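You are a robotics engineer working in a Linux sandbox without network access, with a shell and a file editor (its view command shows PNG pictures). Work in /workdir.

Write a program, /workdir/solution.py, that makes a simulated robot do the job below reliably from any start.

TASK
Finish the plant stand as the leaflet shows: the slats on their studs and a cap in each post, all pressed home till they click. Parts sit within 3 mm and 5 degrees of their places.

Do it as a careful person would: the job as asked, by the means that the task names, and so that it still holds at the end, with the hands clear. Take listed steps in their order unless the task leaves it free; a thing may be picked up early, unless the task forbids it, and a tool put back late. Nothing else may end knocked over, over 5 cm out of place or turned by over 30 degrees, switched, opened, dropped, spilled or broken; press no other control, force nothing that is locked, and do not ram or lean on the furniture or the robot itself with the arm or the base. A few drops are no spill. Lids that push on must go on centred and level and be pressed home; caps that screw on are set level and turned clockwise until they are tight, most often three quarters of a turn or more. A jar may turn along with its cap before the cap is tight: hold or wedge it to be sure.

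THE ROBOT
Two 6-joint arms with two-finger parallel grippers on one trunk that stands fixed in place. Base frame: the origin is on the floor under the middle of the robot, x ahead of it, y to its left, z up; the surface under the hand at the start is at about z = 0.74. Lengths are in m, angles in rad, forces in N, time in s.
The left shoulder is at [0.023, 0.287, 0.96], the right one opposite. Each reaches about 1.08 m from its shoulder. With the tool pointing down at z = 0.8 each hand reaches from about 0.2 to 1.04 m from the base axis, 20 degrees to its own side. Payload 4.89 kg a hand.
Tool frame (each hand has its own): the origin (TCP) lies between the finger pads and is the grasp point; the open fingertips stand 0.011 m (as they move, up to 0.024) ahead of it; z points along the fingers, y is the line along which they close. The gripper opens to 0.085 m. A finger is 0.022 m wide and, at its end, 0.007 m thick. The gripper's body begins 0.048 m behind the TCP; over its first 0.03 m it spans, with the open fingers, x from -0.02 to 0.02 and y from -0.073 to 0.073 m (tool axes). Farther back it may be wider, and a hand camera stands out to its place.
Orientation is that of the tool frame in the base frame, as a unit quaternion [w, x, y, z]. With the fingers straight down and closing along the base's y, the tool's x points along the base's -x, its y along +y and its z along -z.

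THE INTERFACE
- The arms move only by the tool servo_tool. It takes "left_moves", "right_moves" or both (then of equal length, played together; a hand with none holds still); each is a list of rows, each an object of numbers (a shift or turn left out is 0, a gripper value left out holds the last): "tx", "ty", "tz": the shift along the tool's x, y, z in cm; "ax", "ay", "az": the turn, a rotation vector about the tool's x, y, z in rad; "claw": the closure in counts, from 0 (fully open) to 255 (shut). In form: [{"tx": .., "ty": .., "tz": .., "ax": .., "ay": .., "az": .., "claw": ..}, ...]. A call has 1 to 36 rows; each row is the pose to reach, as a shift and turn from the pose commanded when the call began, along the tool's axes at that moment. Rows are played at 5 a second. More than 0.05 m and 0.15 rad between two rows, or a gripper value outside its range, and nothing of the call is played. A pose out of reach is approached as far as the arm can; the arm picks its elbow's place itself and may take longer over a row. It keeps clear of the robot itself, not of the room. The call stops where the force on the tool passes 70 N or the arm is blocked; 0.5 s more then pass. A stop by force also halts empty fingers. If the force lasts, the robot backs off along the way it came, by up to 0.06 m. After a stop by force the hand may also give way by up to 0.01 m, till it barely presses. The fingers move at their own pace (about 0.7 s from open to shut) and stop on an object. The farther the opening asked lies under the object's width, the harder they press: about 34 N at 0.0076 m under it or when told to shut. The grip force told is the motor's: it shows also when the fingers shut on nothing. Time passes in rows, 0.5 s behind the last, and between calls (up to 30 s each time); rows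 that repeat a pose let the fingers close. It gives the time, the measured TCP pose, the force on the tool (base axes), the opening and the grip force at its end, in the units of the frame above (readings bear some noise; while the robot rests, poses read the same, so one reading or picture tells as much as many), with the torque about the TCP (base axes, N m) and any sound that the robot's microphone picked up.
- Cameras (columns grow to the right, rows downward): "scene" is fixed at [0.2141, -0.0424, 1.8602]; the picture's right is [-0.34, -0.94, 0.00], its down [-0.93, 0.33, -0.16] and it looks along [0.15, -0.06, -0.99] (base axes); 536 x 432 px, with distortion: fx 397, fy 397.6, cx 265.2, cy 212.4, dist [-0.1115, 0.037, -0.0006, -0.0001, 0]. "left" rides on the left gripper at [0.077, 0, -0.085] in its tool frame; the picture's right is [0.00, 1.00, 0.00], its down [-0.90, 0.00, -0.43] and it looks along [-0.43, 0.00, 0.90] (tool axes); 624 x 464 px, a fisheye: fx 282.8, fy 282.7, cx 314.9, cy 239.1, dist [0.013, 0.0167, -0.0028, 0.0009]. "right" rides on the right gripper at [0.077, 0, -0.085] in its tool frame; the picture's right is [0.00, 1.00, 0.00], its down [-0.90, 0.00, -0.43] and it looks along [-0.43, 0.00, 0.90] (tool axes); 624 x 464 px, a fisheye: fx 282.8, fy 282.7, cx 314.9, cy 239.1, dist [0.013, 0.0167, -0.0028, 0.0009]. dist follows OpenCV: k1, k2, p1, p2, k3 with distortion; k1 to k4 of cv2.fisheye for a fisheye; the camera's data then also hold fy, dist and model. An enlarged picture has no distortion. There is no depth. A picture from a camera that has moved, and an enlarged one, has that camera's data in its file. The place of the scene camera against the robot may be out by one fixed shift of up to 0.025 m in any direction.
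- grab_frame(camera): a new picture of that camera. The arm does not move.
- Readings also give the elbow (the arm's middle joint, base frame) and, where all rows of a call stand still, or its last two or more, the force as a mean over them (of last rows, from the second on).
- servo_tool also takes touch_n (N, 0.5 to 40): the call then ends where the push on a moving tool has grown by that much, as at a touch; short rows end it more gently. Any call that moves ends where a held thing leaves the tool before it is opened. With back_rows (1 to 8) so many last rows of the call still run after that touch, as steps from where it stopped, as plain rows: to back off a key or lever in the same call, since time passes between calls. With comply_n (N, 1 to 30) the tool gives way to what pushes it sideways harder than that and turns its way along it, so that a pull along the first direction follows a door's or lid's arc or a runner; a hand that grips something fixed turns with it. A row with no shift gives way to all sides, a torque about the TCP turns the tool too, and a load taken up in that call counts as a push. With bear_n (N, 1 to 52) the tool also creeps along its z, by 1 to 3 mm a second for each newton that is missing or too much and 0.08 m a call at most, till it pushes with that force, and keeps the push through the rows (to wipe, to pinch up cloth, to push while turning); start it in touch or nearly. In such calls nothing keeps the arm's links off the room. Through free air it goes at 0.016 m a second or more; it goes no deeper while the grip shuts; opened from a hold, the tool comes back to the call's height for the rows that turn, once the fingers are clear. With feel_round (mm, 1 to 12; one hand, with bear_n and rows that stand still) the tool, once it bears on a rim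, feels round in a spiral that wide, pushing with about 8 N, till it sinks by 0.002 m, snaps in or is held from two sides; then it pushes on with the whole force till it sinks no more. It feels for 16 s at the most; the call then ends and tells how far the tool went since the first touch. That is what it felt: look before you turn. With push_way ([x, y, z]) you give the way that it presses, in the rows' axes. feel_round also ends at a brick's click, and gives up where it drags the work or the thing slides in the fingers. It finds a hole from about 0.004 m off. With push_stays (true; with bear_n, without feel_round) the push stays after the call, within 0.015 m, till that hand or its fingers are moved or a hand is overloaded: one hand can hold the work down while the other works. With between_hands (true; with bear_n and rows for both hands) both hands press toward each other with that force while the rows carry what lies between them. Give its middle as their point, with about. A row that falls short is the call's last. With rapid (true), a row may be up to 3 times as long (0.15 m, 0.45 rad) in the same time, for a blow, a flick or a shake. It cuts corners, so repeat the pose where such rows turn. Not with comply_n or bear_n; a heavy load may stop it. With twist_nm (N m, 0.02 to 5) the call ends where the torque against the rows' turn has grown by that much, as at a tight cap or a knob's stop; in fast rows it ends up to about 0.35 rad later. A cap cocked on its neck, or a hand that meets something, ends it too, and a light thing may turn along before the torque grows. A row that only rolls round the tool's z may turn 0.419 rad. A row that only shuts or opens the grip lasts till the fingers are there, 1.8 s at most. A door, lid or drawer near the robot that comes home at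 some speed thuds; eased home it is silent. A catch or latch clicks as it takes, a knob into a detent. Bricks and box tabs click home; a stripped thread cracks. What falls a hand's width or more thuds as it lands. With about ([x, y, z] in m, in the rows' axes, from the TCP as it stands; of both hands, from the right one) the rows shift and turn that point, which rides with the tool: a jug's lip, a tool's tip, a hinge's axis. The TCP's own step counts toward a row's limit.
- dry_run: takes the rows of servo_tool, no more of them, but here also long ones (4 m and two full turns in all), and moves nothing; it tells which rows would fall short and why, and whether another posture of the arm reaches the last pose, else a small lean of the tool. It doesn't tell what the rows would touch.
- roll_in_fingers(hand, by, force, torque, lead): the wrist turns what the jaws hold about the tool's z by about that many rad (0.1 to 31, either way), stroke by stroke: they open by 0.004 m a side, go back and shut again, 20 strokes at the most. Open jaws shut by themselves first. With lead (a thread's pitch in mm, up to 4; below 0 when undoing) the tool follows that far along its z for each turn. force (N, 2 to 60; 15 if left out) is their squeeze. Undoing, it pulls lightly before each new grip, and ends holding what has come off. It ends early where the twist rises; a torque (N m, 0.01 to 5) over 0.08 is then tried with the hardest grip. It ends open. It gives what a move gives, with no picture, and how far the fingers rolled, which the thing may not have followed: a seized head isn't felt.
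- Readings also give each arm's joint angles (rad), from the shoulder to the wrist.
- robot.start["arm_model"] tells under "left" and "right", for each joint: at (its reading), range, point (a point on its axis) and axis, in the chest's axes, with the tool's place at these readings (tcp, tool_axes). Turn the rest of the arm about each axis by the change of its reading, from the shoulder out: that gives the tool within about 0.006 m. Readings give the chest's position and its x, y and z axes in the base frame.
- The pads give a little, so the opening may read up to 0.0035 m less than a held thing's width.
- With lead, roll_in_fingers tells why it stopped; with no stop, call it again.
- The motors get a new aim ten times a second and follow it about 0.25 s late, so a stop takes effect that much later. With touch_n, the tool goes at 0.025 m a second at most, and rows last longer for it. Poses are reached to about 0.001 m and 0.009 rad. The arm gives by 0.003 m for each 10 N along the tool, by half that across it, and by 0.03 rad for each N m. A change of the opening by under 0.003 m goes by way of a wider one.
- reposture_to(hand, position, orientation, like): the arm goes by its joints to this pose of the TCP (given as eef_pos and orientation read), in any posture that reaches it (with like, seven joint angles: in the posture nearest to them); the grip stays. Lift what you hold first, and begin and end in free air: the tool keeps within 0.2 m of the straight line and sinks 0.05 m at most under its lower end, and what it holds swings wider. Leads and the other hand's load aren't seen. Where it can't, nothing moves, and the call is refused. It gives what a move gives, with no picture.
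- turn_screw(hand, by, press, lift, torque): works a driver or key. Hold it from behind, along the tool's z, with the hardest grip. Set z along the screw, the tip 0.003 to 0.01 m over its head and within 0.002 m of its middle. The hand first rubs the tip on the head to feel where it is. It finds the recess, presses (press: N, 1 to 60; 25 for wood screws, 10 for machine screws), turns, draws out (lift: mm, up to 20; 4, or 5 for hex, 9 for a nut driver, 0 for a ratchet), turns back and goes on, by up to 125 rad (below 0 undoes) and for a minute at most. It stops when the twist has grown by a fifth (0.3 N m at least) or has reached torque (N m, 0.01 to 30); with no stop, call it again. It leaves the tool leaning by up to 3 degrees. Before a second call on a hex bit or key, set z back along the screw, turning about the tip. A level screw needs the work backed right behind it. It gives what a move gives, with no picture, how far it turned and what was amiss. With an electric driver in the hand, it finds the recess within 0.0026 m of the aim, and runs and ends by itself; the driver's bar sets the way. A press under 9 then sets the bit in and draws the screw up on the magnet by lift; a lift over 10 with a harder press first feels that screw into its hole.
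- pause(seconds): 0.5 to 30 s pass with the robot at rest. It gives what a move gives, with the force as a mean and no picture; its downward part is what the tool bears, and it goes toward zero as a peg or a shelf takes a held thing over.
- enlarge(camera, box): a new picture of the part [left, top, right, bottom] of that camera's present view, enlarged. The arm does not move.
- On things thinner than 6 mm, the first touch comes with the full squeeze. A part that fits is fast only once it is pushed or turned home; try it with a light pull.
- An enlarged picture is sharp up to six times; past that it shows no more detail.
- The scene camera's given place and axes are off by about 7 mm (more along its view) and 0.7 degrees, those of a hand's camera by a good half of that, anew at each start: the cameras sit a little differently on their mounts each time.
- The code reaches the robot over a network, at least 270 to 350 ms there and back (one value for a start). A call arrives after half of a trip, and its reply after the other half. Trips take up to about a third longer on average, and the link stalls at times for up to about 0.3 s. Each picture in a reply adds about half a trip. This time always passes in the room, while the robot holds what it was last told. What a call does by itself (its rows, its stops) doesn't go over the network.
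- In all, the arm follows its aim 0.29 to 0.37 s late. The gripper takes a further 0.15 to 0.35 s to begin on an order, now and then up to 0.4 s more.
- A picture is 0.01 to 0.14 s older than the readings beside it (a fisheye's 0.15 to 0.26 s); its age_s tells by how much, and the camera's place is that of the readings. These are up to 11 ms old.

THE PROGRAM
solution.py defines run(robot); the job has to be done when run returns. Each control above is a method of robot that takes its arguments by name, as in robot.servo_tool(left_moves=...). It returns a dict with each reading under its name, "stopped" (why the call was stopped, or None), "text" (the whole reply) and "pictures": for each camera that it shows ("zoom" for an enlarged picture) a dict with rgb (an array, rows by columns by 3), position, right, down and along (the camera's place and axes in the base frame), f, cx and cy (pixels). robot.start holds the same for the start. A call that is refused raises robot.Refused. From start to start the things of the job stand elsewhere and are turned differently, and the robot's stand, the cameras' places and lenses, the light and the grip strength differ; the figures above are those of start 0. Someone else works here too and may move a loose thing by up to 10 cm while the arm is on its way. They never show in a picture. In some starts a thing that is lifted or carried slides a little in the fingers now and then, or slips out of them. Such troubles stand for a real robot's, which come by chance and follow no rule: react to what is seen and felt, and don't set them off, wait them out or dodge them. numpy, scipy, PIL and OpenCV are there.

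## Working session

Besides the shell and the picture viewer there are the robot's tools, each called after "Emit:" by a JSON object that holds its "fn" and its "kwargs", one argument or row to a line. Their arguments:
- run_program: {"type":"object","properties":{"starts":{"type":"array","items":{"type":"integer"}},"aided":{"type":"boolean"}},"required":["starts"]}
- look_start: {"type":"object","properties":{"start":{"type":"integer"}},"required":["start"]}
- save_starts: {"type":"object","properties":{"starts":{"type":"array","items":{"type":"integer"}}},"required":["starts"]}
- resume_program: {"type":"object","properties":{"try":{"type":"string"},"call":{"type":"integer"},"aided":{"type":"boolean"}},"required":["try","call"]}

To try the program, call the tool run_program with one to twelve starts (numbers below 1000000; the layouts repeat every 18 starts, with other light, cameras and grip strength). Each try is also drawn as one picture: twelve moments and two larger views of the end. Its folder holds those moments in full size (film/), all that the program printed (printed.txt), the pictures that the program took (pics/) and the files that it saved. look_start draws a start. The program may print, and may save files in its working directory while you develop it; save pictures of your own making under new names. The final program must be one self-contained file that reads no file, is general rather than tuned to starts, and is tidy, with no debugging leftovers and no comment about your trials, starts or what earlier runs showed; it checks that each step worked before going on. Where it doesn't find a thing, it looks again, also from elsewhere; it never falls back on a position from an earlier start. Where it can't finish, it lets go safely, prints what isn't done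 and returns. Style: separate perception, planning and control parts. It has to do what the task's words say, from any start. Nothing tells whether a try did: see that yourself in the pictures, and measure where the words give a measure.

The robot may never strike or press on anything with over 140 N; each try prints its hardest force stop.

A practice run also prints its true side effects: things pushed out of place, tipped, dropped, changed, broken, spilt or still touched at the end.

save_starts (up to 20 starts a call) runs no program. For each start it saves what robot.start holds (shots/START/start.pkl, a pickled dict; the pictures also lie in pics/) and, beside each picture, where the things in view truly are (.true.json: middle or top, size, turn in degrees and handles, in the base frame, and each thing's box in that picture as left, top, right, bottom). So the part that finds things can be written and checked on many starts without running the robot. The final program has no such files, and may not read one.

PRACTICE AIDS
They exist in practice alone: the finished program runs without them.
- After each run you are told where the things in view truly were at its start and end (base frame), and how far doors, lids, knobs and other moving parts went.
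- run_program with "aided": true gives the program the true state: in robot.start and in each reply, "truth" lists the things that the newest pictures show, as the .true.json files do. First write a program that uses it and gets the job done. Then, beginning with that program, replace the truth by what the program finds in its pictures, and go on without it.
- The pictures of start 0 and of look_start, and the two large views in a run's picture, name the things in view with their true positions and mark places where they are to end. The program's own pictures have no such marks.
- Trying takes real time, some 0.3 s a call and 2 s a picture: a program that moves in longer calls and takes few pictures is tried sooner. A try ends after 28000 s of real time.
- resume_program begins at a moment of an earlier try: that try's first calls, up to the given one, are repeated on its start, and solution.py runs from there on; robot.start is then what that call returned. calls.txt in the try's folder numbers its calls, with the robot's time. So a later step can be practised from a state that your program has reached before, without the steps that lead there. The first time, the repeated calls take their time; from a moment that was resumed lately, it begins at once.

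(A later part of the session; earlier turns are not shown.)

View /tmp/a.png

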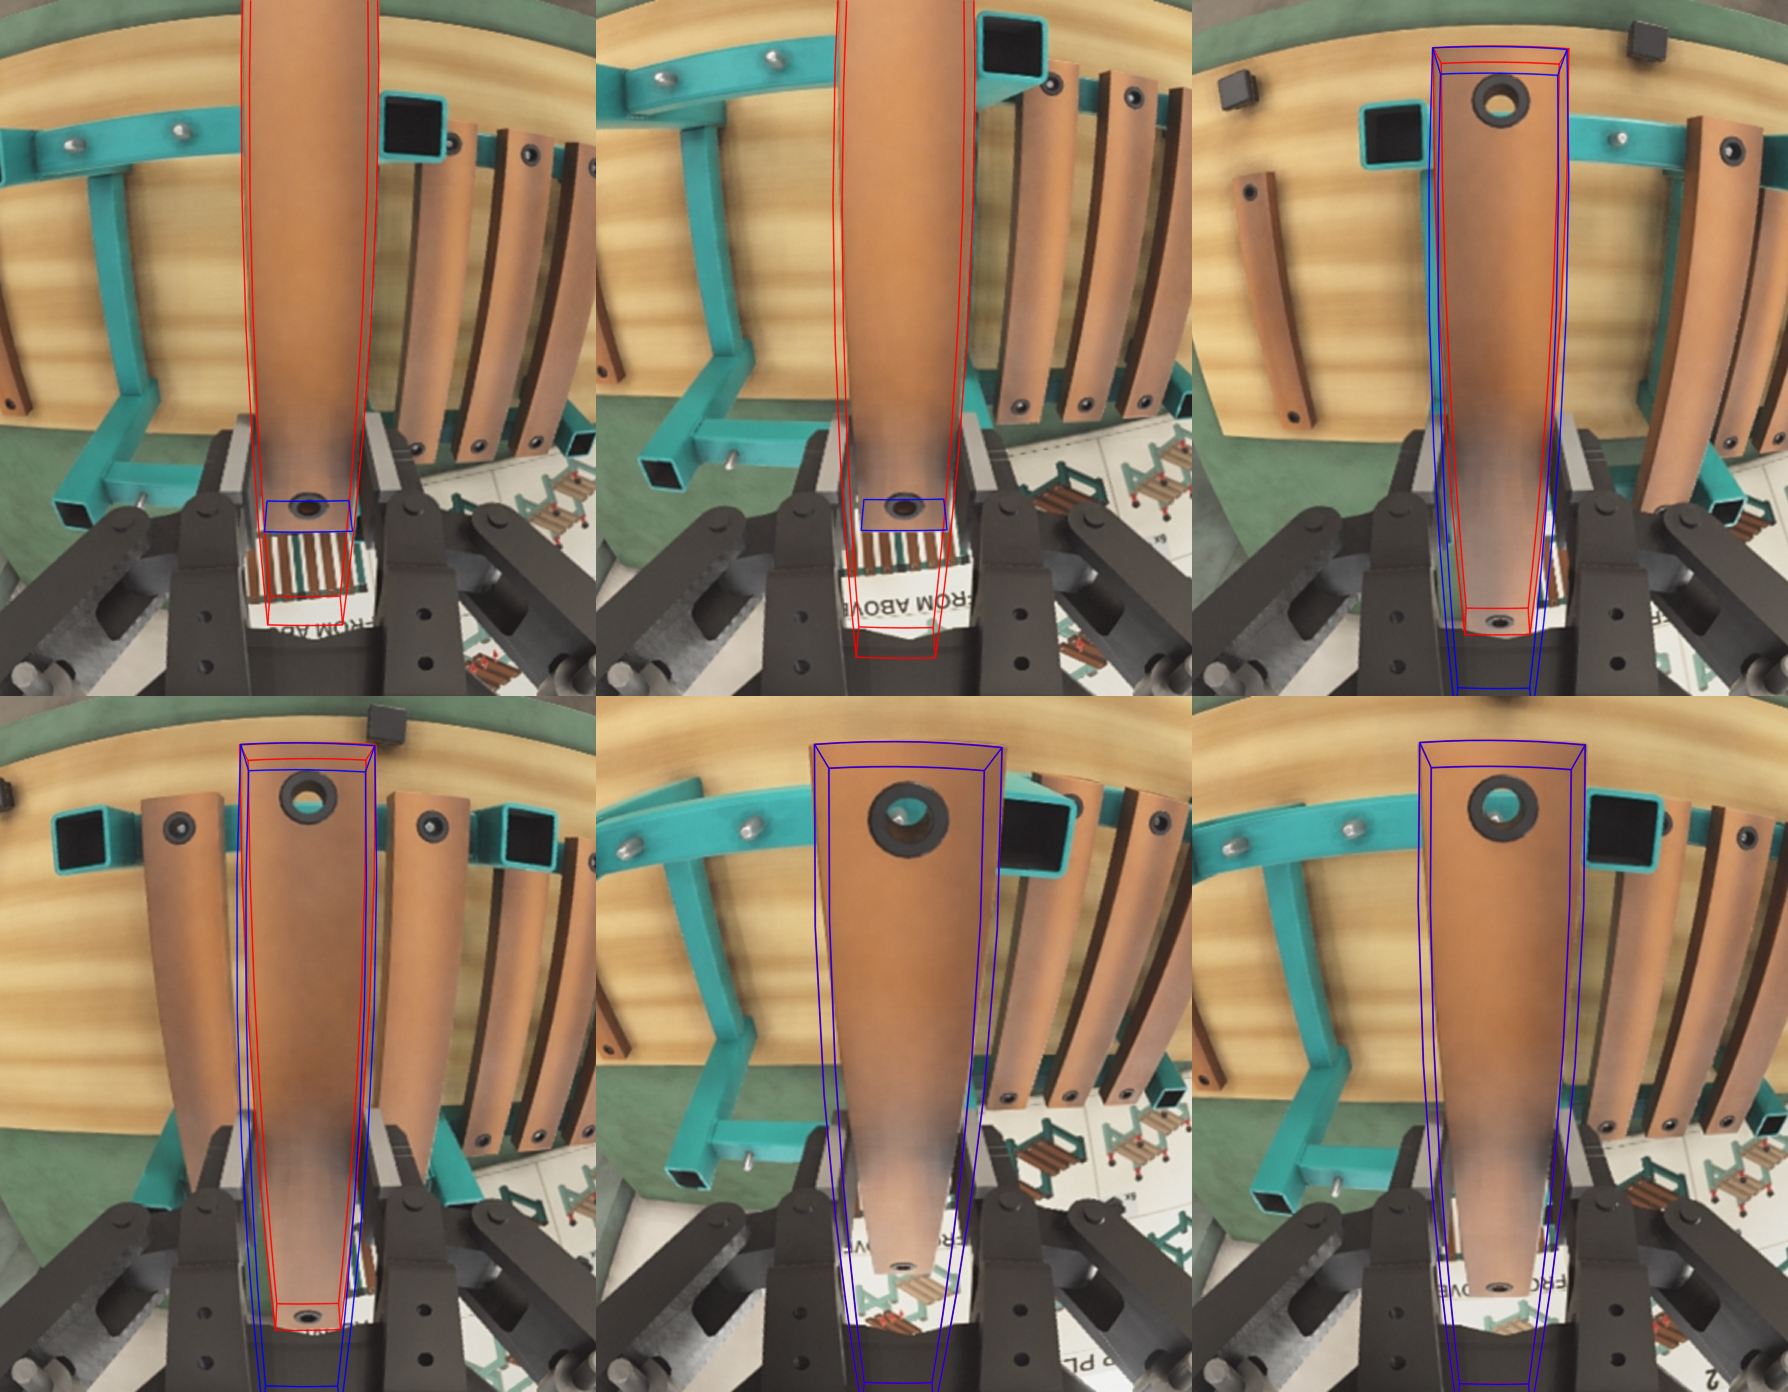

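```bash
cd /workdir; cat src/p3.py; cat dev/h3.py
```

```text
# =====================================================================================================
# Planning
# =====================================================================================================

FINGERS_DOWN = turn(Y, math.pi)
SIGHT_LINE = unit(np.array([-0.24, 0.0, 1.0]))
APPROACH = 0.05
LIFT = 0.03
ENTRY_GAP = 0.004
RELEASE = 0.0044
CRUISING_HEIGHTS = (0, 0.86, 0.9, 0.95, 1.0, 1.07)
TIPPING = math.radians(42)
STEEPEST_LEAN = 1.3
RUN_UP = 0.008


def backed(pose, by):
    return pose @ shift(z=-by)


def lean(pose):
    return angle_between(pose[:3, 2], -Z)


def approach_to(pose):
    """The pose from which the tool goes straight ahead to this one."""
    return backed(pose, APPROACH / max(math.cos(lean(pose)), 0.5))


def fingertips_at(point, attitude):
    """The tool pose at which the lowest spot of the shut fingertips is at the point."""
    lowest = np.clip(-attitude[2, :2] / 0.1, -1, 1) * (PAD_HALF_WIDTH, 0.007)
    return shift(*point) @ attitude @ shift(-lowest[0], -lowest[1], -fingertip(0))


@functools.cache
def attitudes():
    """Tool orientations to choose from: every yaw, upright or leaning to any side."""
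    leans = [np.eye(4)] + [turn((math.cos(way), math.sin(way), 0), amount)
                           for amount in (0.22, 0.45, 0.7) for way in np.radians(np.arange(0, 360, 45))]
    return [leaning @ turn(Z, yaw) @ FINGERS_DOWN for leaning in leans for yaw in np.radians(np.arange(0, 360, 30))]


# ----- The arm


def rods(*links):
    """Boxes around links, each given as (start, end, radius)."""
    starts, ends, radii = (np.array(field) for field in zip(*links))
    along = unit(ends - starts)
    side = unit(np.cross(along, Z + 0.001 * X))
    halves = np.stack([np.linalg.norm(ends - starts, axis=1) / 2, 0.9 * radii, 0.9 * radii], 1)
    return Boxes((starts + ends) / 2, halves, np.stack([along, side, np.cross(along, side)], 2), margins=0.005)


@dataclass
class Posture:
    roll: float       # the last joint's angle
    strain: float     # 0 at ease, 1 at the limit for plans; what lies beyond is kept for corrections
    joints: tuple     # shoulder, elbow, first wrist joint, wrist centre
    axes: tuple       # toward the upper arm's side, along the middle wrist joint, along the tool

    def links(self):
        """Base, shoulder, upper arm, elbow, forearm and the three links of the wrist."""
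        (shoulder, elbow, bend, wrist), (side, middle, tool) = self.joints, self.axes
        return rods((shoulder - 0.16 * Z, shoulder + 0.07 * Z, 0.068), (shoulder, shoulder + 0.2 * side, 0.06),
                    (shoulder + 0.138 * side, elbow + 0.138 * side, 0.05),
                    (elbow - 0.05 * side, elbow + 0.2 * side, 0.06), (elbow, bend, 0.042),
                    (bend - 0.05 * side, bend + 0.134 * side, 0.04), (wrist - 0.16 * middle, wrist, 0.04),
                    (wrist - 0.06 * tool, wrist + 0.1 * tool, 0.04))


class Arm:
    """An arm's kinematics in its elbow-up posture, with the lengths taken from the robot's own model."""

    def __init__(self, model, chest):
        points, axes = transform(chest, model["point"]), np.array(model["axis"]) @ chest[:3, :3].T
        wrist = points[5] + axes[5] * ((points[6] - points[5]) @ axes[5])
        self.shoulder, self.offset = points[0], (wrist - points[0]) @ axes[1]
        self.upper, self.fore, self.drop = (np.linalg.norm(np.cross(end - start, axes[1])) for start, end in
                                            ((points[1], points[3]), (points[3], points[4]), (points[4], wrist)))
        self.tool = np.linalg.norm(transform(chest, model["tcp"]) - wrist)
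        self.parking = self.pose_at(np.array([0.5, math.copysign(0.48, self.shoulder[1]), 1.2]), -Z, 0.0)

    def _wrist(self, position, axis):
        """The wrist centre, the normal of the arm's plane and the axis of the middle wrist joint."""
        wrist = position - self.tool * axis
        x, y, _ = wrist - self.shoulder
        heading = math.atan2(y, x) - math.asin(self.offset / max(math.hypot(x, y), abs(self.offset)))
        cos, sin = math.cos(heading), math.sin(heading)
        middle = np.array([-axis[2] * cos, -axis[2] * sin, axis[0] * cos + axis[1] * sin])
        return wrist, np.array([-sin, cos, 0.0]), middle / math.sqrt(middle @ middle)

    def pose_at(self, position, axis, roll):
        middle = self._wrist(position, axis)[2]
        return make_pose(np.array([-middle, np.cross(middle, axis), axis]).T, position) @ turn(Z, roll)

    def roll(self, pose):
        middle = self._wrist(pose[:3, 3], pose[:3, 2])[2]
        return math.atan2(middle @ pose[:3, 1], -middle @ pose[:3, 0])

    def posture(self, pose):
        """How the arm stands with the tool at this pose; None where it cannot."""
        wrist, normal, middle = self._wrist(pose[:3, 3], pose[:3, 2])
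        ahead, roll = np.array([normal[1], -normal[0], 0.0]), self.roll(pose)
        bend = wrist - self.drop * middle - self.offset * normal
        out, up = (bend - self.shoulder) @ ahead, bend[2] - self.shoulder[2]
        fold = math.acos(max(-1, min(1, (out ** 2 + up ** 2 - self.upper ** 2 - self.fore ** 2)
                                     / (2 * self.upper * self.fore))))
        if not 0.2 < fold < 2.75 or abs(roll) > 3.0 or out < 0.03:
            return None
        rise = math.atan2(up, out) + math.atan2(self.fore * math.sin(fold), self.upper + self.fore * math.cos(fold))
        elbow = self.shoulder + self.upper * (math.cos(rise) * ahead + math.sin(rise) * Z)
        strain = max(0.0, (0.95 - fold) / 0.5, (fold - 2.2) / 0.4, (abs(roll) - 2.0) / 0.85, (0.2 - out) / 0.12)
        return Posture(roll, strain, (self.shoulder, elbow, bend, wrist),
                       (math.copysign(1, self.offset) * normal, middle, pose[:3, 2]))

    def crossing(self, pose):
        """A cost for reaching over toward the other arm."""
        return max(0.0, 0.2 - pose[1, 3] / self.shoulder[1] * 0.6)

    def shape(self, pose):
        posture = self.posture(pose)
        return hand_shape(FULL_OPENING).at(pose) + (posture.links() if posture else Boxes())


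# ----- Grasps


@dataclass(eq=False)
class Grasp:
    tool: np.ndarray     # the tool's pose in the part's axes
    width: float
    off_centre: float
    cost: float


@functools.cache
def grasps_of(kind):
    """Every way to hold the part between two opposite faces, cheaper the more of the pads bears on them."""
    if kind is SLAT:
        holds, slides = [(1, SLAT.shape), (2, SLAT.shape)], (0, 0.03, -0.03, 0.06, -0.06, 0.08, -0.08, 0.1, -0.1)
    else:
        end_to_end = Boxes.spanning([(-0.01, 0.01, -0.01, 0.01, -CAP.top - CAP.engagement, CAP.top)])
        holds, slides = [(0, CAP.shape[:1]), (1, CAP.shape[:1]), (2, end_to_end)], np.arange(-1, 2) * 0.006
    pad = np.mgrid[-0.0105:0.011:0.001, 0:1, -0.0195:0:0.001].reshape(3, -1).T
    grasps = []
    for (index, held), way, angle in itertools.product(holds, (1, -1), np.radians(np.arange(0, 360, 6))):
        closing, first, width = way * np.eye(3)[index], np.eye(3)[index - 2], 2 * held.halves[0, index]
        attitude = make_pose(np.array([first, closing, np.cross(first, closing)]).T, held.centres[0]) @ turn(Y, angle)
        if kind is SLAT and abs(attitude[0, 2]) > 0.6:
            continue
        for slide, depth in itertools.product(slides, np.array([4.5, 3, 1.5, 0, -2, -3.5, -5, -7, -9]) / 1000):
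            tips = (shift(x=slide) @ attitude if kind is SLAT else attitude @ shift(x=slide)) @ shift(z=depth)
            square_millimetres = (np.abs(transform(tips, pad) - held.centres) <= held.halves).all(1).sum()
            if square_millimetres >= 40:
                cost = max(0.0, 1 - square_millimetres / 195) + 15 * (abs(slide) + 0.0045 - depth)
                grasps.append(Grasp(backed(tips, fingertip(width)), width, abs(slide), cost))
    return grasps


@dataclass(eq=False)
class Transfer:
    """One hand's way to take a part to a goal, which is its seat or else a free place on the board."""
    side: str
    part: Part
    grasp: Grasp
    opening: float
    way_out: np.ndarray     # the shift that takes the part clear of where it lay
    goal: np.ndarray
    seat: Seat | None
    cost: float


@dataclass(eq=False)
class Shove:
    """One hand's way to push a hemmed-in part into the open, with the tool going from `start` by `travel`."""
    side: str
    start: np.ndarray
    travel: np.ndarray
    cost: float


def entry_and_overhead(kind, goal, grip, stand):
    """The tool poses just before the part enters its seat, and from where the camera sees both apart."""
    entry = shift(z=kind.engagement + ENTRY_GAP) @ goal
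    short = stand[2, 3] + POST_TOPS[:, 2].max() + 0.015 - kind.shape.at(entry).corners()[..., 2].min()
    return entry @ grip, backed(entry @ grip, max(0.045, short / math.cos(lean(entry @ grip))))


class Planner:
    """Plans for one arm among given obstacles."""

    def __init__(self, side, arm, scene, obstacles):
        self.side, self.arm, self.scene, self.obstacles = side, arm, scene, obstacles
        self._openings = {}

    def gap(self, pose, gear, strain=math.inf):
        """The least room around the arm and the `gear` on its tool; -1 where the arm cannot go."""
        posture = self.arm.posture(pose)
        if posture is None or posture.strain > strain:
            return -1.0
        hand, links = gear.at(pose), posture.links()
        gap = (hand + links[3:]).gap_to(self.obstacles)
        own = min(hand.gap_to(links[:5], enough=0.001), links[5:].gap_to(links[:3], enough=0.001))
        return gap if own > (0 if strain <= 1 else -0.004) else min(gap, own)

    def allows(self, poses, gear, room=0.0):
        return all(self.gap(pose, gear, strain=1) >= room for pose in poses)

    # ----- Routes

    def _leg(self, start, goal):
        """Poses along a straight line on which the last joint turns evenly, so that it stays within its range."""
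        rolls = [self.arm.roll(start), self.arm.roll(goal)]
        sweep = abs(rolls[1] - rolls[0]) + angle_between(start[:3, 2], goal[:3, 2])
        count = max(1, math.ceil(distance(start, goal) / 0.03), math.ceil(sweep / 0.12))
        blends = [(share, start + share * (goal - start)) for share in np.arange(1, count) / count]
        return [self.arm.pose_at(blend[:3, 3], unit(blend[:3, 2]), np.interp(share, (0, 1), rolls))
                for share, blend in blends] + [goal, goal]

    def _raised(self, pose, height, inward):
        toward_shoulder = unit((self.arm.shoulder - pose[:3, 3]) * (1, 1, 0))
        return shift(*max(0.0, height - pose[2, 3]) * (Z + inward * toward_shoulder)) @ pose

    def _overhang(self, path):
        """How far, at worst, the tool comes nearer to the bench's edge than suits a load at its height."""
        places = np.array([pose[:3, 3] for pose in path])
        return (0.5 * (places[:, 2] - self.scene.board[2, 3]) - self.scene.inside_bench(places)).max()

    def route(self, start, goal, gear, laden=False, room=0.014):
        """Poses from start to goal that keep `room` free, or near the ends as much as these have; None if none."""
        ends = [(end, self.gap(end, gear)) for end in (start, goal)]
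        if ends[1][1] < -0.01:
            return None

        def clear(pose):
            needed = min([room] + [gap - 0.001 + 0.1 * distance(pose, end) for end, gap in ends])
            return self.gap(pose, gear) >= needed

        hub = self.arm.pose_at(np.array([0.5, self.arm.shoulder[1] / 3, 1.05]), -Z,
                               (self.arm.roll(start) + self.arm.roll(goal)) / 2)

        def paths():
            for through, inward, height in itertools.product(([], [hub]), (0, 0.4, -0.4, 1), CRUISING_HEIGHTS):
                first, last = (self._raised(end, height, inward) for end in (start, goal))
                corners = [start, first, *through, last, goal]
                yield [pose for before, after in itertools.pairwise(corners) if not np.allclose(before, after)
                       for pose in self._leg(before, after)] or [goal]

        least = max(0.0, self._overhang([start, goal])) + 0.005
        ordered = sorted(paths(), key=lambda path: max(least, self._overhang(path))) if laden else paths()
        return next((path for path in ordered if all(map(clear, path[::4])) and all(map(clear, path))), None)

    # ----- Places to look and to press from

    def viewpoints(self, target, reach, gear, now, earlier=(), vary_roll=False):
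        """A few (cost, tool pose) that show the target from about `reach` away and unlike the earlier views."""
        options = []
        for attitude, stretch in itertools.product(attitudes(), (1.0, 1.3, 1.7)):
            sight = attitude[:3, :3] @ SIGHT_LINE
            pose = shift(*target - stretch * reach * sight - (attitude @ CAMERA_MOUNT)[:3, 3]) @ attitude
            posture = self.arm.posture(pose)
            if posture is None or posture.strain > 1 or pose[2, 3] > 1.2:
                continue
            cost = (abs(angle_between(sight, -Z) - 0.35) + 0.4 * lean(pose) + 2 * (stretch - 1)
                    + 0.3 * posture.strain + 0.08 * abs(posture.roll - self.arm.roll(now)) + self.arm.crossing(pose))
            for view in earlier:
                cost += 2 * math.exp(-(angle_between(sight, unit(target - view.origin)) / 0.4) ** 2)
                cost += vary_roll * math.exp(-angle_between(pose[:3, 1], view.pose[:3, 0]) ** 2)
            options.append((cost, pose))
        around = target + 0.018 * np.array([Z, X, Y, -X, -Y])
        screens, floor = self.scene.assembly(), self.scene.off_bench()
        screens = screens[[screens[index:index + 1].gap_to(Boxes([target], [(0.02,) * 3])) > 0
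                           for index in range(len(screens))]]
        free = (option for option in sorted(options, key=lambda option: option[0])
                if self.allows([option[1]], gear, room=0.025))

        def spoilt(eye):
            return (3 * screens.crossed_by(eye, around) + 1.5 * floor.crossed_by(eye, around, beyond=9)).mean()

        return [(cost + spoilt((pose @ CAMERA_MOUNT)[:3, 3]), pose) for cost, pose in itertools.islice(free, 40)]

    def pressing(self, point, now):
        """The tool pose at which the shut fingertips rest on a point from above; None if there is none."""
        poses = [fingertips_at(point, attitude) for attitude in (make_pose(now[:3, :3]), *attitudes())]
        return next((pose for pose in sorted(poses, key=lambda pose: 3 * lean(pose) + turn_between(pose, now))
                     if self.allows([shift(z=0.004) @ pose, shift(z=0.02) @ pose], hand_shape(0))), None)

    # ----- Shoves

    def shove(self, part, way, length):
        """The easiest way to push the part so far along a level direction; None if there is none."""
        corners, middle = part.boxes().corners().reshape(-1, 3), part.boxes().centres.mean(0)
        behind = middle + way * (((corners - middle) @ way).min() - PAD_HALF_WIDTH - RUN_UP)
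        heading, travel = turn(Z, math.atan2(way[1], way[0])), way * (length + RUN_UP)
        for attitude in attitudes()[::3]:
            start = fingertips_at((*behind[:2], corners[:, 2].min() + 0.004), heading @ attitude)
            descent, end = straight(approach_to(start), start, 0.02, 1), shift(*travel) @ start
            if (self.allows(descent + straight(start, end, 0.01, 1) + [approach_to(end)], hand_shape(0))
                    and all(hand_shape(0).at(pose).gap_to(part.boxes()) > 0.002 for pose in descent)
                    and self.route(self.arm.parking, approach_to(start), hand_shape(0))):
                return Shove(self.side, start, travel, lean(start) + self.arm.crossing(start))
        return None

    # ----- Transfers

    def _opening(self, part, grasp):
        """The widest useful opening with which the hand gets to this grasp; None if it cannot."""
        if (part, grasp) not in self._openings:
            tool, found = part.pose @ grasp.tool, None
            for opening in grasp.width + np.array([0.007, 0.014, 0.022]):
                if not self.allows([tool, *straight(tool, approach_to(tool), 0.026, 1)],
                                   hand_shape(grasp.width, opening)):
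                    break
                found = opening
            self._openings[part, grasp] = found
        return self._openings[part, grasp]

    def way_in(self, kind, goal, grip, width, seated, strain=1):
        """The tool pose from which a held part is lowered onto its goal; None if the hand cannot get it there."""
        tool = shift(z=seated * kind.let_go_at) @ goal @ grip
        above = entry_and_overhead(kind, goal, grip, self.scene.stand) if seated else [shift(z=LIFT) @ tool]
        gear = hand_shape(width, width + (RELEASE if seated else 3 * RELEASE))
        free = all(self.gap(pose, gear, strain) >= 0 for pose in (tool, backed(tool, LIFT), *above))
        return above[-1] if free else None

    def _way_out(self, part, grasp, opening, above):
        """The gripped part's first shift (up, aslant or back) with a route on to `above`; None if there is none."""
        tool, laden = part.pose @ grasp.tool, hand_shape(grasp.width) + part.kind.shape.at(inverse(grasp.tool))
        if not self.route(self.arm.parking, approach_to(tool), hand_shape(opening)):
            return None
        room = min(0.0, self.gap(tool, laden)) - 0.001
        ways_out = [shift(*LIFT * Z + aside * tool[:3, 1] * (1, 1, 0)) for aside in (0, 0.02, -0.02)]
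        return next((way_out for way_out in ways_out + [approach_to(tool) @ inverse(tool)]
                     if all(self.gap(pose, laden) >= room for pose in straight(tool, way_out @ tool, 0.01, 1))
                     and self.route(way_out @ tool, above, laden)), None)

    def grip_cost(self, part):
        """The cost of the easiest grasp that the hand gets to."""
        options = sorted(((grasp.cost + lean(part.pose @ grasp.tool), grasp) for grasp in grasps_of(part.kind)
                          if lean(part.pose @ grasp.tool) < STEEPEST_LEAN), key=lambda option: option[0])
        return next((cost for cost, grasp in options if self._opening(part, grasp)), math.inf)

    def transfer(self, part, goals, seat=None):
        """The cheapest way to take the part to one of the goals, which differ only in yaw; None if there is none."""
        grasps = grasps_of(part.kind)
        tools = np.array([grasp.tool for grasp in grasps])
        taking, giving = (np.arccos(np.clip(-(pose @ tools)[:, 2, 2], -1, 1)) for pose in (part.pose, goals[0]))
        costs = np.array([grasp.cost for grasp in grasps]) + 0.5 * (taking + giving) + taking ** 2 + giving ** 2
        if seat:
            costs += 2 * giving + 1.5 * np.maximum(0, -(goals[0] @ tools)[:, 2, 0])
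            costs += [1.5 * (inverse(grasp.tool)[0, 3] > 0.015) for grasp in grasps]
            costs[[grasp.off_centre > 0.04 for grasp in grasps]] = math.inf
        costs[np.maximum(taking, giving) > (0.65 if seat else STEEPEST_LEAN)] = math.inf
        best = None
        for index in np.argsort(costs):
            if costs[index] >= (best.cost if best else math.inf):
                break
            grasp = grasps[index]
            before = self.arm.posture(part.pose @ grasp.tool)
            for goal in goals if before and before.strain <= 1 else ():
                after = self.arm.posture(goal @ grasp.tool)
                if after is None or after.strain > 1:
                    continue
                cost = (costs[index] + 0.2 * (before.strain + after.strain) + 0.05 * abs(after.roll - before.roll)
                        + self.arm.crossing(part.pose) + self.arm.crossing(goal))
                opening = None if best and cost >= best.cost else self._opening(part, grasp)
                above = self.way_in(part.kind, goal, grasp.tool, grasp.width, bool(seat)) if opening else None
                if above is not None:
                    cost += 2500 * (grasp.width + 0.022 - opening) ** 2
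                    way_out = None if best and cost >= best.cost else self._way_out(part, grasp, opening, above)
                    if way_out is not None:
                        best = Transfer(self.side, part, grasp, opening, way_out, goal, seat, cost)
        return best


def ways_to_lay(kind):
    """As (tilt when it is let go, tilt in which it settles, stops that it may still need on the way to its seat)."""
    level = np.eye(4)
    if kind is SLAT:
        return [(level, level, 0)] + [(turn(X, way * TIPPING), level, 0) for way in (1, -1)]
    return [(level, level, 0)] + [(tilt, tilt, 1) for tilt in CAP.alike(turn(Y, CAP_LYING))]


def free_places(scene, part, tilt, near):
    """Lists of poses, one list a place, in which the part can rest on the board with room around it."""
    others = scene.loose(without=part) + Boxes.spanning([(-0.11, 0.11, -0.185, 0.185, 0, 0.15)]).at(scene.stand)
    places = []
    for x, y in itertools.product(np.arange(-0.14, 0.11, 0.04), np.arange(-0.36, 0.37, 0.04)):
        poses = [resting(part.kind, turn(Z, k * math.pi / 2) @ tilt, x, y, 0) for k in range(4)]
        poses = [scene.board @ pose for pose in poses
                 if (np.abs(part.kind.shape.at(pose).corners()[..., :2]) < BOARD.halves[0, :2] - 0.004).all()]
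        rooms = [part.kind.shape.at(pose).gap_to(others, enough=0.06) for pose in poses]
        if max(rooms, default=0) > 0.015:
            roomy = [pose for pose, room in zip(poses, rooms) if room > max(rooms) - 0.005]
            places.append((distance(roomy[0], near) - 8 * max(rooms), roomy))
    chosen = []
    for _, poses in sorted(places, key=lambda place: place[0]):
        if all(distance(poses[0], other[0]) > 0.1 for other in chosen):
            chosen.append(poses)
    return chosen


def parts_for(scene, seat):
    """The loose parts that fit the seat, first the one that leaves the shortest ways for all the rest."""
    parts, seats = scene.loose_parts(seat.kind), scene.empty_seats(seat.kind)
    ways = np.array([[distance(part.pose, scene.stand @ other.place) for other in seats] for part in parts])
    ways = ways.reshape(len(parts), len(seats))
    meant = [parts[row] for row, column in zip(*linear_sum_assignment(ways ** 2)) if seats[column] is seat]
    return sorted(parts, key=lambda part: (part.failures, part.agreement == 0, part not in meant,
                                           distance(part.pose, scene.stand @ seat.place)))


def plan_transfer(planners, part, seat, stops=2):
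    """Straight to the seat if one grasp serves both ends; else to the first of at most so many stops on the board."""
    def cheapest(goals, seated=None):
        plans = (planner.transfer(part, goals, seated) for planner in planners)
        return min(filter(None, plans), key=lambda plan: plan.cost, default=None)

    scene = planners[0].scene
    home = scene.stand @ seat.place
    plan = cheapest(part.kind.alike(home), seat)
    if plan:
        return plan
    for tilt, settled, further in ways_to_lay(part.kind):
        for goals in free_places(scene, part, tilt, home) if further < stops else ():
            plans = filter(None, (cheapest([goal]) for goal in goals))
            for plan in sorted(plans, key=lambda plan: plan.cost):
                lying = make_pose(plan.goal[:3, :3]) @ inverse(tilt) @ settled
                lying = resting(part.kind, lying, *plan.goal[:2, 3], scene.board[2, 3])
                if plan_transfer(planners, Part(part.kind, lying), seat, further):
                    return plan
    return None


def plan_shove(planners, part):
    """The push after which the part is easiest to grip; None if no push helps."""
    scene, now, count = planners[0].scene, part.boxes().at(shift(z=0.003)), 2 if part.kind is SLAT else 8
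    obstacles, level = scene.obstacles(without=part), unit(part.pose[:3, 0] * (1, 1, 0) + 1e-6 * X)
    room, options = min(0.0, now.gap_to(obstacles)) - 0.001, []
    for k, length in itertools.product(range(count), (0.03, 0.06, 0.09)):
        way = turn(Z, 2 * math.pi * k / count)[:3, :3] @ level
        sweep = Boxes.joined(now.at(shift(*way * done)) for done in np.linspace(0, length, 10))
        if sweep.gap_to(obstacles) >= room and scene.inside_bench(sweep.centres[-1]) > 0.04:
            shoves = list(filter(None, (planner.shove(part, way, length) for planner in planners)))
            moved = Part(part.kind, shift(*way * length) @ part.pose)
            then = min(planner.grip_cost(moved) for planner in planners) if shoves else math.inf
            options += [(then + shove.cost + 3 * length, shove) for shove in shoves if then < math.inf]
    return min(options, key=lambda option: option[0], default=(0, None))[1]
from held import *
import _all
def cases():
    f='/tmp/held.pkl'
    C=held_cases(RUNS); out=[]
    for c in C:
        t=c['truth']
        if t['tilt']>(3 if c['kind'] is CAP else 1): continue
        p=true_part({**t,'tilt':0}).pose
        # square to the pads
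        y=c['tool'][:3,1]; a=min((p@turn(Z,k*np.pi/2) for k in range(4)),key=lambda q:angle_between(q[:3,1],y))
        if c['kind'] is CAP or True:
            ax=np.cross(a[:3,1],y); a=make_pose(turn(ax)[:3,:3]@a[:3,:3],a[:3,3])
        c['true']=a; out.append(c)
    return out
if __name__=='__main__':
  C=cases(); rng=np.random.default_rng(0)
  for kind in (CAP,SLAT):
    if len(sys.argv)>1 and sys.argv[1]!=kind.name: continue
    for off in [(0,0,0),(3,0,0),(0,-5,0),(0,5,0),(3,-7,0),(-5,-3,0),(0,0,.1)]:
        E=[]
        for c in C:
            if c['kind'] is not kind: continue
            tool=c['tool']; exp=shift(*tool[:3,:3]@np.array([off[0],0,off[1]])/1000)@tool@turn(Y,off[2])@inverse(tool)@c['true']
            f=measure_held(kind,exp,tool,c['view'],c['w'])
            tip=(0,0,-.0175 if kind is CAP else 0)
            e=np.r_[(transform(f.pose,tip)-transform(c['true'],tip))@tool[:3,:3]*1000,np.degrees(rotation_vector(f.pose[:3,:3]@c['true'][:3,:3].T)@tool[:3,:3])[1],f.agreement,f.edges]; E.append(e)
            if (off==(0,0) and len(sys.argv)>2) or (abs(e[0])>1.8 or abs(e[2])>2.5) and len(sys.argv)>2: print('  ',c['run'],c['n'],e.round(2))
        E=np.array(E); print(kind.name,off,'med',np.median(E,0).round(2),'p90',np.percentile(np.abs(E[:,:4]),90,axis=0).round(2),'max',np.abs(E[:,:4]).max(0).round(1),'minag %.2f'%E[:,4].min())
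```

```bash
cd /workdir; cat dev/held.py; cat dev/hook.py; cat dev/build.sh
```

```text
from lib import *
import re
def held_cases(runs):
    out=[]
    for run in runs:
        start,R=load_rec(run); L=open(f'/workdir/runs/{run}/log.txt').read().splitlines()
        mounts=[np.array([float(x) for x in re.search(r'mount\[(.*?)\]',l).group(1).split()])/1000 for l in L if ' calibrate ' in l]
        cal={'left':mounts[1],'right':mounts[-1]}
        for l in L:
            if ' measure_held ' not in l: continue
            n=int(l.split()[0][1:]); name,args,r=R[n-1]; side=args['camera']
            p=fill(list(r['pictures'].values())[0]); tool=View(p).reported@inverse(CAMERA_MOUNT)
            w=[x[2][side+'_width'] for x in R[:n] if isinstance(x[2],dict) and side+'_width' in x[2]][-1]
            kind=CAP if name=='enlarge' else SLAT
            v=View(p,cal[side],colour_cast(fill(start['pictures'][side])),blind_spots(w).at(tool))
            T=[t for t in r.get('truth',[]) if kind.name in t['name']]
            if not T: continue
            t=min(T,key=lambda t:np.linalg.norm(t['centre']-tool[:3,3]))
            out.append(dict(run=run,n=n,kind=kind,view=v,tool=tool,truth=t,w=w,line=l,file=p['file']))
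    return out
RUNS=['012_start5','012_start6','012_start16','012_start17']
if __name__=='__main__':
    for c in held_cases(RUNS):
        t=c['truth']; print(c['run'][4:],c['n'],c['kind'].name,(transform(inverse(c['tool']),t['centre'])*1000).round(1),'tilt',t['tilt'],'lean%.0f'%np.degrees(lean(c['tool'])),'w%.1f'%(c['w']*1000),c['line'].split('measure_held')[1][:70])


# ===== development hook (not part of the final program)
import pickle as _pickle, time as _time, traceback as _tb
np.set_printoptions(precision=1, suppress=True, linewidth=200)
_LIMIT = 9999
_LOG = []
_REC = []
_T0 = _time.time()
def _say(*a):
    _LOG.append(' '.join(str(x) for x in a))
def _pack(r):
    r = dict(r)
    if r.get('pictures'):
        r['pictures'] = {k: {**v, 'rgb': None} for k, v in r['pictures'].items()}
    return r
_TRUTH = {'things': []}
_call = Link.call
class _Enough(Exception): pass
def _c(self, name, **a):
    if len(_REC) >= _LIMIT: raise _Enough()
    try:
        r = _call(self, name, **a)
    except Setback as e:
        _REC.append((name, a, str(e))); raise
    _REC.append((name, a, _pack(r)))
    if r.get('truth'): _TRUTH['things'] = r['truth']
    ex = [l for l in r['text'].splitlines() if not l.startswith(('clock', 'left_', 'right_', 'chest', 'truth')) and 'as much as was asked' not in l and 'joints allow' not in l]
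    if name == 'servo_tool' and ex: _say('      #%d' % len(_REC), r['clock'], ex)
    return r
Link.call = _c
def _err(name, pose, off=0.0):
    c = transform(pose, (0, 0, off)); T = [t for t in _TRUTH['things'] if name in t['name']]
    if not T: return ''
    t = min(T, key=lambda t: np.linalg.norm(t['centre'] - c))
    return 'err%s yaw%.0f/%.0f tilt%.0f/%.0f' % ((c - t['centre']) * 1000, np.degrees(np.arctan2(pose[1, 0], pose[0, 0])), t['yaw'], np.degrees(angle_between(pose[:3, 2], Z)), t['tilt'])
def _perr(kind, pose): return _err(kind.name, pose, -0.0065 if kind is CAP else 0)
def _wrap(owner, name, after):
    f = owner[name] if isinstance(owner, dict) else getattr(owner, name)
    def g(*a, **k):
        t = _time.time(); r = f(*a, **k); m = after(r, *a, **k)
        if m is not None: _say('#%d %s' % (len(_REC), name), m, '(%.0fs)' % (_time.time() - t) if _time.time() - t > 3 and isinstance(owner, dict) else '')
        return r
    if isinstance(owner, dict): owner[name] = g
    else: setattr(owner, name, g)
_G = globals()
_wrap(_G, 'find_stand', lambda r, *a: '%.2f %s' % (r[1], r[0][:2, 3] * 1000))
_wrap(_G, 'calibrate', lambda r, s, st: 'n%d mount%s typ%.2f z%.1f %s' % (len(s), r[1] * 1000, r[2], r[0][2, 3] * 1000, _err('frame', r[0], .0735)))
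_wrap(_G, 'find_board', lambda r, v, st: difference(st, r)[[0, 1, 5]] * 1000)
def _fit(kind, r): return 'ag%.2f/%.2f n%d %s z%.1f tilt%.0f %s' % (r.agreement, r.ring_agreement, r.edges, r.pose[:2, 3] * 1000, r.pose[2, 3] * 1000, np.degrees(angle_between(r.pose[:3, 2], Z)), _perr(kind, r.pose) if r.edges else '')
_wrap(_G, 'measure_part', lambda r, sc, part, V: '   %s %s %s' % (part.kind.name, part.pose[:3, 3] * 1000, _fit(part.kind, r)))
_wrap(_G, 'admit', lambda r, sc, part: '%s %s ag%.2f %s %s' % (part.kind.name, part.pose[:3, 3] * 1000, part.agreement, part in sc.parts, _perr(part.kind, part.pose)))
_ff = find_fallen
_SNAPS = []
def find_fallen(scene, kind, views, centre):
    _SNAPS.append((len(_REC), kind.name, centre, scene.stand, scene.board, scene.bench_limits, [s.filled for s in scene.seats], [(p.kind.name, p.pose) for p in scene.parts], [v.pose for v in views], [v.cast for v in views]))
    n = len(scene.parts); t = _time.time(); _ff(scene, kind, views, centre)
    _say('#%d find_fallen %s %s +%d (%.0fs)' % (len(_REC), kind.name, centre * 1000, len(scene.parts) - n, _time.time() - t))
_wrap(_G, 'update_parts', lambda r, sc, *a: '%d slats %d caps' % (sum(p.kind is SLAT for p in sc.parts), sum(p.kind is CAP for p in sc.parts)))
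_wrap(_G, 'measure_held', lambda r, kind, exp, tool, view, w: 'ag%.2f/%.2f n%d d%s %s' % (r.agreement, r.ring_agreement, r.edges, np.r_[(r.pose - exp)[:3, 3] @ tool[:3, :3], rotation_vector(r.pose[:3, :3] @ exp[:3, :3].T) @ tool[:3, :3]] * 1000, _perr(kind, r.pose)))
_rs = relocate_stand
def relocate_stand(scene, views, trusted=0.012):
    b = scene.stand; n = _rs(scene, views, trusted)
    _say('#%d relocate %s moved%s %s' % (len(_REC), n, difference(b, scene.stand)[[0, 1, 5]] * 1000, _err('frame', scene.stand, .0735))); return n
_wrap(_G, 'has_dropped_in', lambda r, sc, seat, V: '%s %s' % (seat.name, r))
_wrap(_G, 'plan_transfer', lambda r, P, part, seat, stops=2: None if stops < 2 else '=== %s ' % seat.name + ('None' if r is None else '%s %s lean%.0f/%.0f open%.0f cost%.2f' % (r.side, 'seat' if r.seat else 'stage%s' % (r.goal[:2, 3] * 1000), np.degrees(lean(part.pose @ r.grasp.tool)), np.degrees(lean(r.goal @ r.grasp.tool)), r.opening * 1000, r.cost)))
_wrap(_G, 'plan_shove', lambda r, P, part: 'None' if r is None else '%s travel%s lean%.0f' % (r.side, r.travel * 1000, np.degrees(lean(r.start))))
_wrap(_G, 'find_leaflet', lambda r, V, sc: transform(inverse(sc.stand), r.centres[0]) * 1000)
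_wrap(Hand, 'feel', lambda r, h, goal, force=TOUCH, **k: '  F%g left%.1f off%s f%s' % (force, r * 1000, (h.pose - goal)[:3, 3] * 1000, np.array(h.link.readings[h.side + '_contact_force'])))
_wrap(Hand, 'settle', lambda r, h, goal, tol: '  off%s bias%s' % (difference(goal, h.pose) * 1000, h.bias * 1000) if tol < .0008 else None)
_wrap(Hand, 'set_opening', lambda r, h, w: '  %.1f -> %.1f f%s' % (w * 1000, h.opening * 1000, np.array(h.link.readings[h.side + '_contact_force'])) if w or h.opening > .002 else None)
_print = print
def print(*a):
    _say('!!', *a); _print('#%d' % len(_REC), *a)
_run = run
def run(robot):
    try:
        _run(robot)
    except _Enough:
        _print('cut at the call limit')
    except Exception:
        _say(_tb.format_exc()); _print(_tb.format_exc()[-1500:])
    finally:
        if type(robot).__name__ != 'Replay':
            with open('log.txt', 'w') as f: f.write('\n'.join(_LOG) + '\n')
            with open('snaps.pkl', 'wb') as f: _pickle.dump(_SNAPS, f)
            with open('rec.pkl', 'wb') as f: _pickle.dump((_pack(robot.start), _REC, _LOG), f)
        _print('calls', len(_REC))
#!/bin/bash
cd /workdir
if [ "$1" = final ]; then cat src/p?.py > solution.py; else cat src/p?.py dev/hook.py $2 | sed "s/^_LIMIT = 9999/_LIMIT = ${1:-800}/" > solution.py; fi
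python3 -c "import ast;ast.parse(open('solution.py').read())"; wc -l solution.py
```

```bash
cd /workdir; grep -h "measure_held" runs/01[234]_*/log.txt | awk '{print}' | grep -v "/0.00" | cut -c1-150 | sort -k3 | head -40; grep -h "measure_held" runs/01[234]_*/log.txt | grep -vc "/0.00"
```

```text
#163 measure_held ag0.61/0.58 n148 d[-0.2 -0.6  0.6  0.1 -0.4  2. ] err[ 0.6 -1.1 -0.6] yaw-45/-135 tilt0/0 
#333 measure_held ag0.61/0.75 n137 d[  0.4  -0.3   0.4  -0.2 -10.2   3.7] err[ 0.  -0.4 -0.2] yaw-0/-90 tilt1/1 
#166 measure_held ag0.64/0.60 n147 d[ 0.1 -0.4  0.1 -0.3 -1.7  1.5] err[-0.2 -1.2 -0.9] yaw-180/-90 tilt0/0 
#143 measure_held ag0.65/0.62 n123 d[ 0.1 -0.5 -0.2 -0.1 -0.9  0.9] err[ 0.3 -1.1 -0.3] yaw180/90 tilt0/0 
#119 measure_held ag0.65/0.88 n144 d[ 0.1 -0.2  0.1  0.1  0.2 -0.1] err[-0.3 -0.  -0.9] yaw-180/-90 tilt0/0 
#141 measure_held ag0.66/0.83 n145 d[ 0.3 -0.5 -0.2 -0.1 -5.6  3.1] err[ 0.9 -1.3 -0.2] yaw-45/-135 tilt0/0 
#188 measure_held ag0.67/0.79 n122 d[ 0.8 -0.3  0.2 -0.1 -8.8 -1.6] err[ 0.1 -0.4 -1.7] yaw-45/-135 tilt0/0 
#191 measure_held ag0.68/0.71 n122 d[-0.  -0.3 -0.4 -0.1 -2.   0.3] err[ 0.8 -0.7 -0.5] yaw-0/-90 tilt0/0 
#94 measure_held ag0.70/0.85 n122 d[-0.1  0.  -0.2  0.2  0.3  1.1] err[ 0.2 -0.2  0.1] yaw-0/-90 tilt0/0 
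#68 measure_held ag0.71/0.50 n108 d[ 0.  -0.3  3.7 -0.1 24.2  1.1] err[-0.2  0.2 -3.3] yaw-45/-135 tilt2/1 
#158 measure_held ag0.72/0.52 n121 d[-0.2 -0.5  0.3 -0.1 -2.1  2.1] err[ 0.3  0.8 -0.9] yaw-180/90 tilt0/0 
#201 measure_held ag0.72/0.88 n138 d[-0.3 -0.3 -0.2 -0.   2.1  0.2] err[-0.8  0.  -1.1] yaw-45/-135 tilt0/0 
#178 measure_held ag0.74/0.50 n137 d[-0.2 -0.6  4.  -0.1 26.5  4.5] err[ 0.3  0.1 -3.1] yaw-0/-90 tilt2/0 
#186 measure_held ag0.74/0.69 n125 d[ 0.2  0.1  0.  -0.1 -0.6 -0.3] err[ 1.1 -0.3 -0.1] yaw0/-90 tilt0/0 
#115 measure_held ag0.75/0.50 n110 d[ 0.2 -0.3  0.3 -0.3 -3.2  1.9] err[ 0.5 -0.5  0.2] yaw-45/-135 tilt0/0 
#69 measure_held ag0.75/0.83 n122 d[-0.1 -0.  -0.3  0.  -2.8  0.8] err[-0.5 -0.  -0.3] yaw-0/-90 tilt0/0 
#228 measure_held ag0.76/0.79 n138 d[ 0.1 -0.4  0.1 -0.1 -2.3  1.7] err[-0.6 -0.6 -0.8] yaw-45/-135 tilt0/1 
#70 measure_held ag0.76/0.81 n147 d[ 0.2 -0.5  0.3 -0.6 -3.2  2.4] err[ 0.2 -1.  -0.7] yaw-0/-90 tilt0/1 
#186 measure_held ag0.77/0.60 n121 d[-0.1 -0.4  0.5 -0.3 -1.9  7.6] err[-0.   0.5 -1. ] yaw-1/-90 tilt0/0 
#166 measure_held ag0.77/0.71 n120 d[ 0.1 -0.4  0.3 -0.2 -1.8 -1.1] err[ 0.5 -0.5 -1.4] yaw1/-89 tilt0/1 
#166 measure_held ag0.77/0.71 n88 d[ 0.   0.  -0.1  0.   8.4  1.5] err[ 3.2  0.1 -0.3] yaw-0/-90 tilt0/1 
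#308 measure_held ag0.77/0.88 n138 d[-0.1 -0.2  0.  -0.1 -0.8  1.7] err[-0.2 -0.5 -0.9] yaw-0/-90 tilt0/0 
#94 measure_held ag0.78/0.50 n108 d[-0.  -0.1  0.1 -0.3 -2.3 -1.8] err[ 0.  -0.1 -0.1] yaw-45/-134 tilt0/0 
#178 measure_held ag0.78/0.69 n125 d[ 0.1 -0.5  0.1 -0.3 -0.3  2.6] err[ 1.3 -0.3 -0.3] yaw-0/-90 tilt0/0 
#200 measure_held ag0.79/0.69 n115 d[-0.3 -0.4  0.2 -0.1  1.1 -1.4] err[-0.1  0.4 -0.9] yaw-0/-90 tilt0/0 
#121 measure_held ag0.79/0.79 n87 d[-1.2 -0.1  0.4  0.4  6.1  3.9] err[ 1.4 -0.8  0.1] yaw-0/-90 tilt0/1 
#120 measure_held ag0.79/0.83 n116 d[-0.4 -0.2 -0.3  0.  -3.5  0.2] err[-0.1 -0.1 -0.8] yaw-0/-90 tilt0/0 
#77 measure_held ag0.79/0.88 n138 d[ 0.3 -0.2  0.4 -0.3 -0.2  0.4] err[-0.4 -0.5  0.1] yaw-0/-90 tilt0/1 
#157 measure_held ag0.80/0.75 n88 d[ 0.1  0.1 -0.6 -0.3 13.6 -1.4] err[ 3.1 -0.5 -0.9] yaw-0/-90 tilt1/1 
#147 measure_held ag0.81/0.75 n114 d[-0.4 -0.3  0.1 -0.   0.8 -3.4] err[-0.8  0.8 -1. ] yaw1/-89 tilt0/0 
#95 measure_held ag0.81/0.77 n116 d[ 0.2 -0.1  0.   0.1 -1.2 -0.4] err[ 0.  -0.2 -0.5] yaw0/-90 tilt0/1 
#145 measure_held ag0.81/0.83 n119 d[-0.2 -0.2  0.  -0.   0.  -1.9] err[ 0.1  0.3 -0.7] yaw1/-89 tilt0/0 
#257 measure_held ag0.81/0.85 n104 d[-0.4 -0.  -0.5  0.  -1.9 -1.4] err[-0.5  0.5  0.3] yaw-45/45 tilt0/0 
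#119 measure_held ag0.81/0.92 n146 d[ 0.  -0.3 -0.1  0.2 -1.4 -2. ] err[ 0.2 -0.2  0. ] yaw-0/-90 tilt0/0 
#148 measure_held ag0.82/0.75 n89 d[-0.3 -0.1 -0.1 -0.1  9.9 -2. ] err[ 2.7 -0.6 -0.7] yaw0/-90 tilt1/0 
#100 measure_held ag0.82/0.85 n138 d[ 0.1 -0.1  0.   0.   1.3 -1.1] err[-0.6  0.3  0.5] yaw-0/-90 tilt0/1 
#415 measure_held ag0.83/0.69 n94 d[ 0.  -0.2  1.1 -0.2  1.2  2.7] err[-0.3  0.2 -1. ] yaw180/90 tilt0/0 
#151 measure_held ag0.83/0.79 n140 d[-0.1 -0.3 -0.1  0.  -3.5  0.5] err[ 0.5 -0.2  0.4] yaw-0/90 tilt0/0 
#142 measure_held ag0.83/0.92 n120 d[ 0.1 -0.3  0.   0.  -2.9 -1.7] err[ 0.7  0.5 -0.9] yaw-0/-90 tilt0/0 
#116 measure_held ag0.83/0.94 n120 d[ 0.3 -0.1 -0.2  0.2 -3.3  0.6] err[-0.6 -0.1 -0. ] yaw-0/-90 tilt0/0 
95
```

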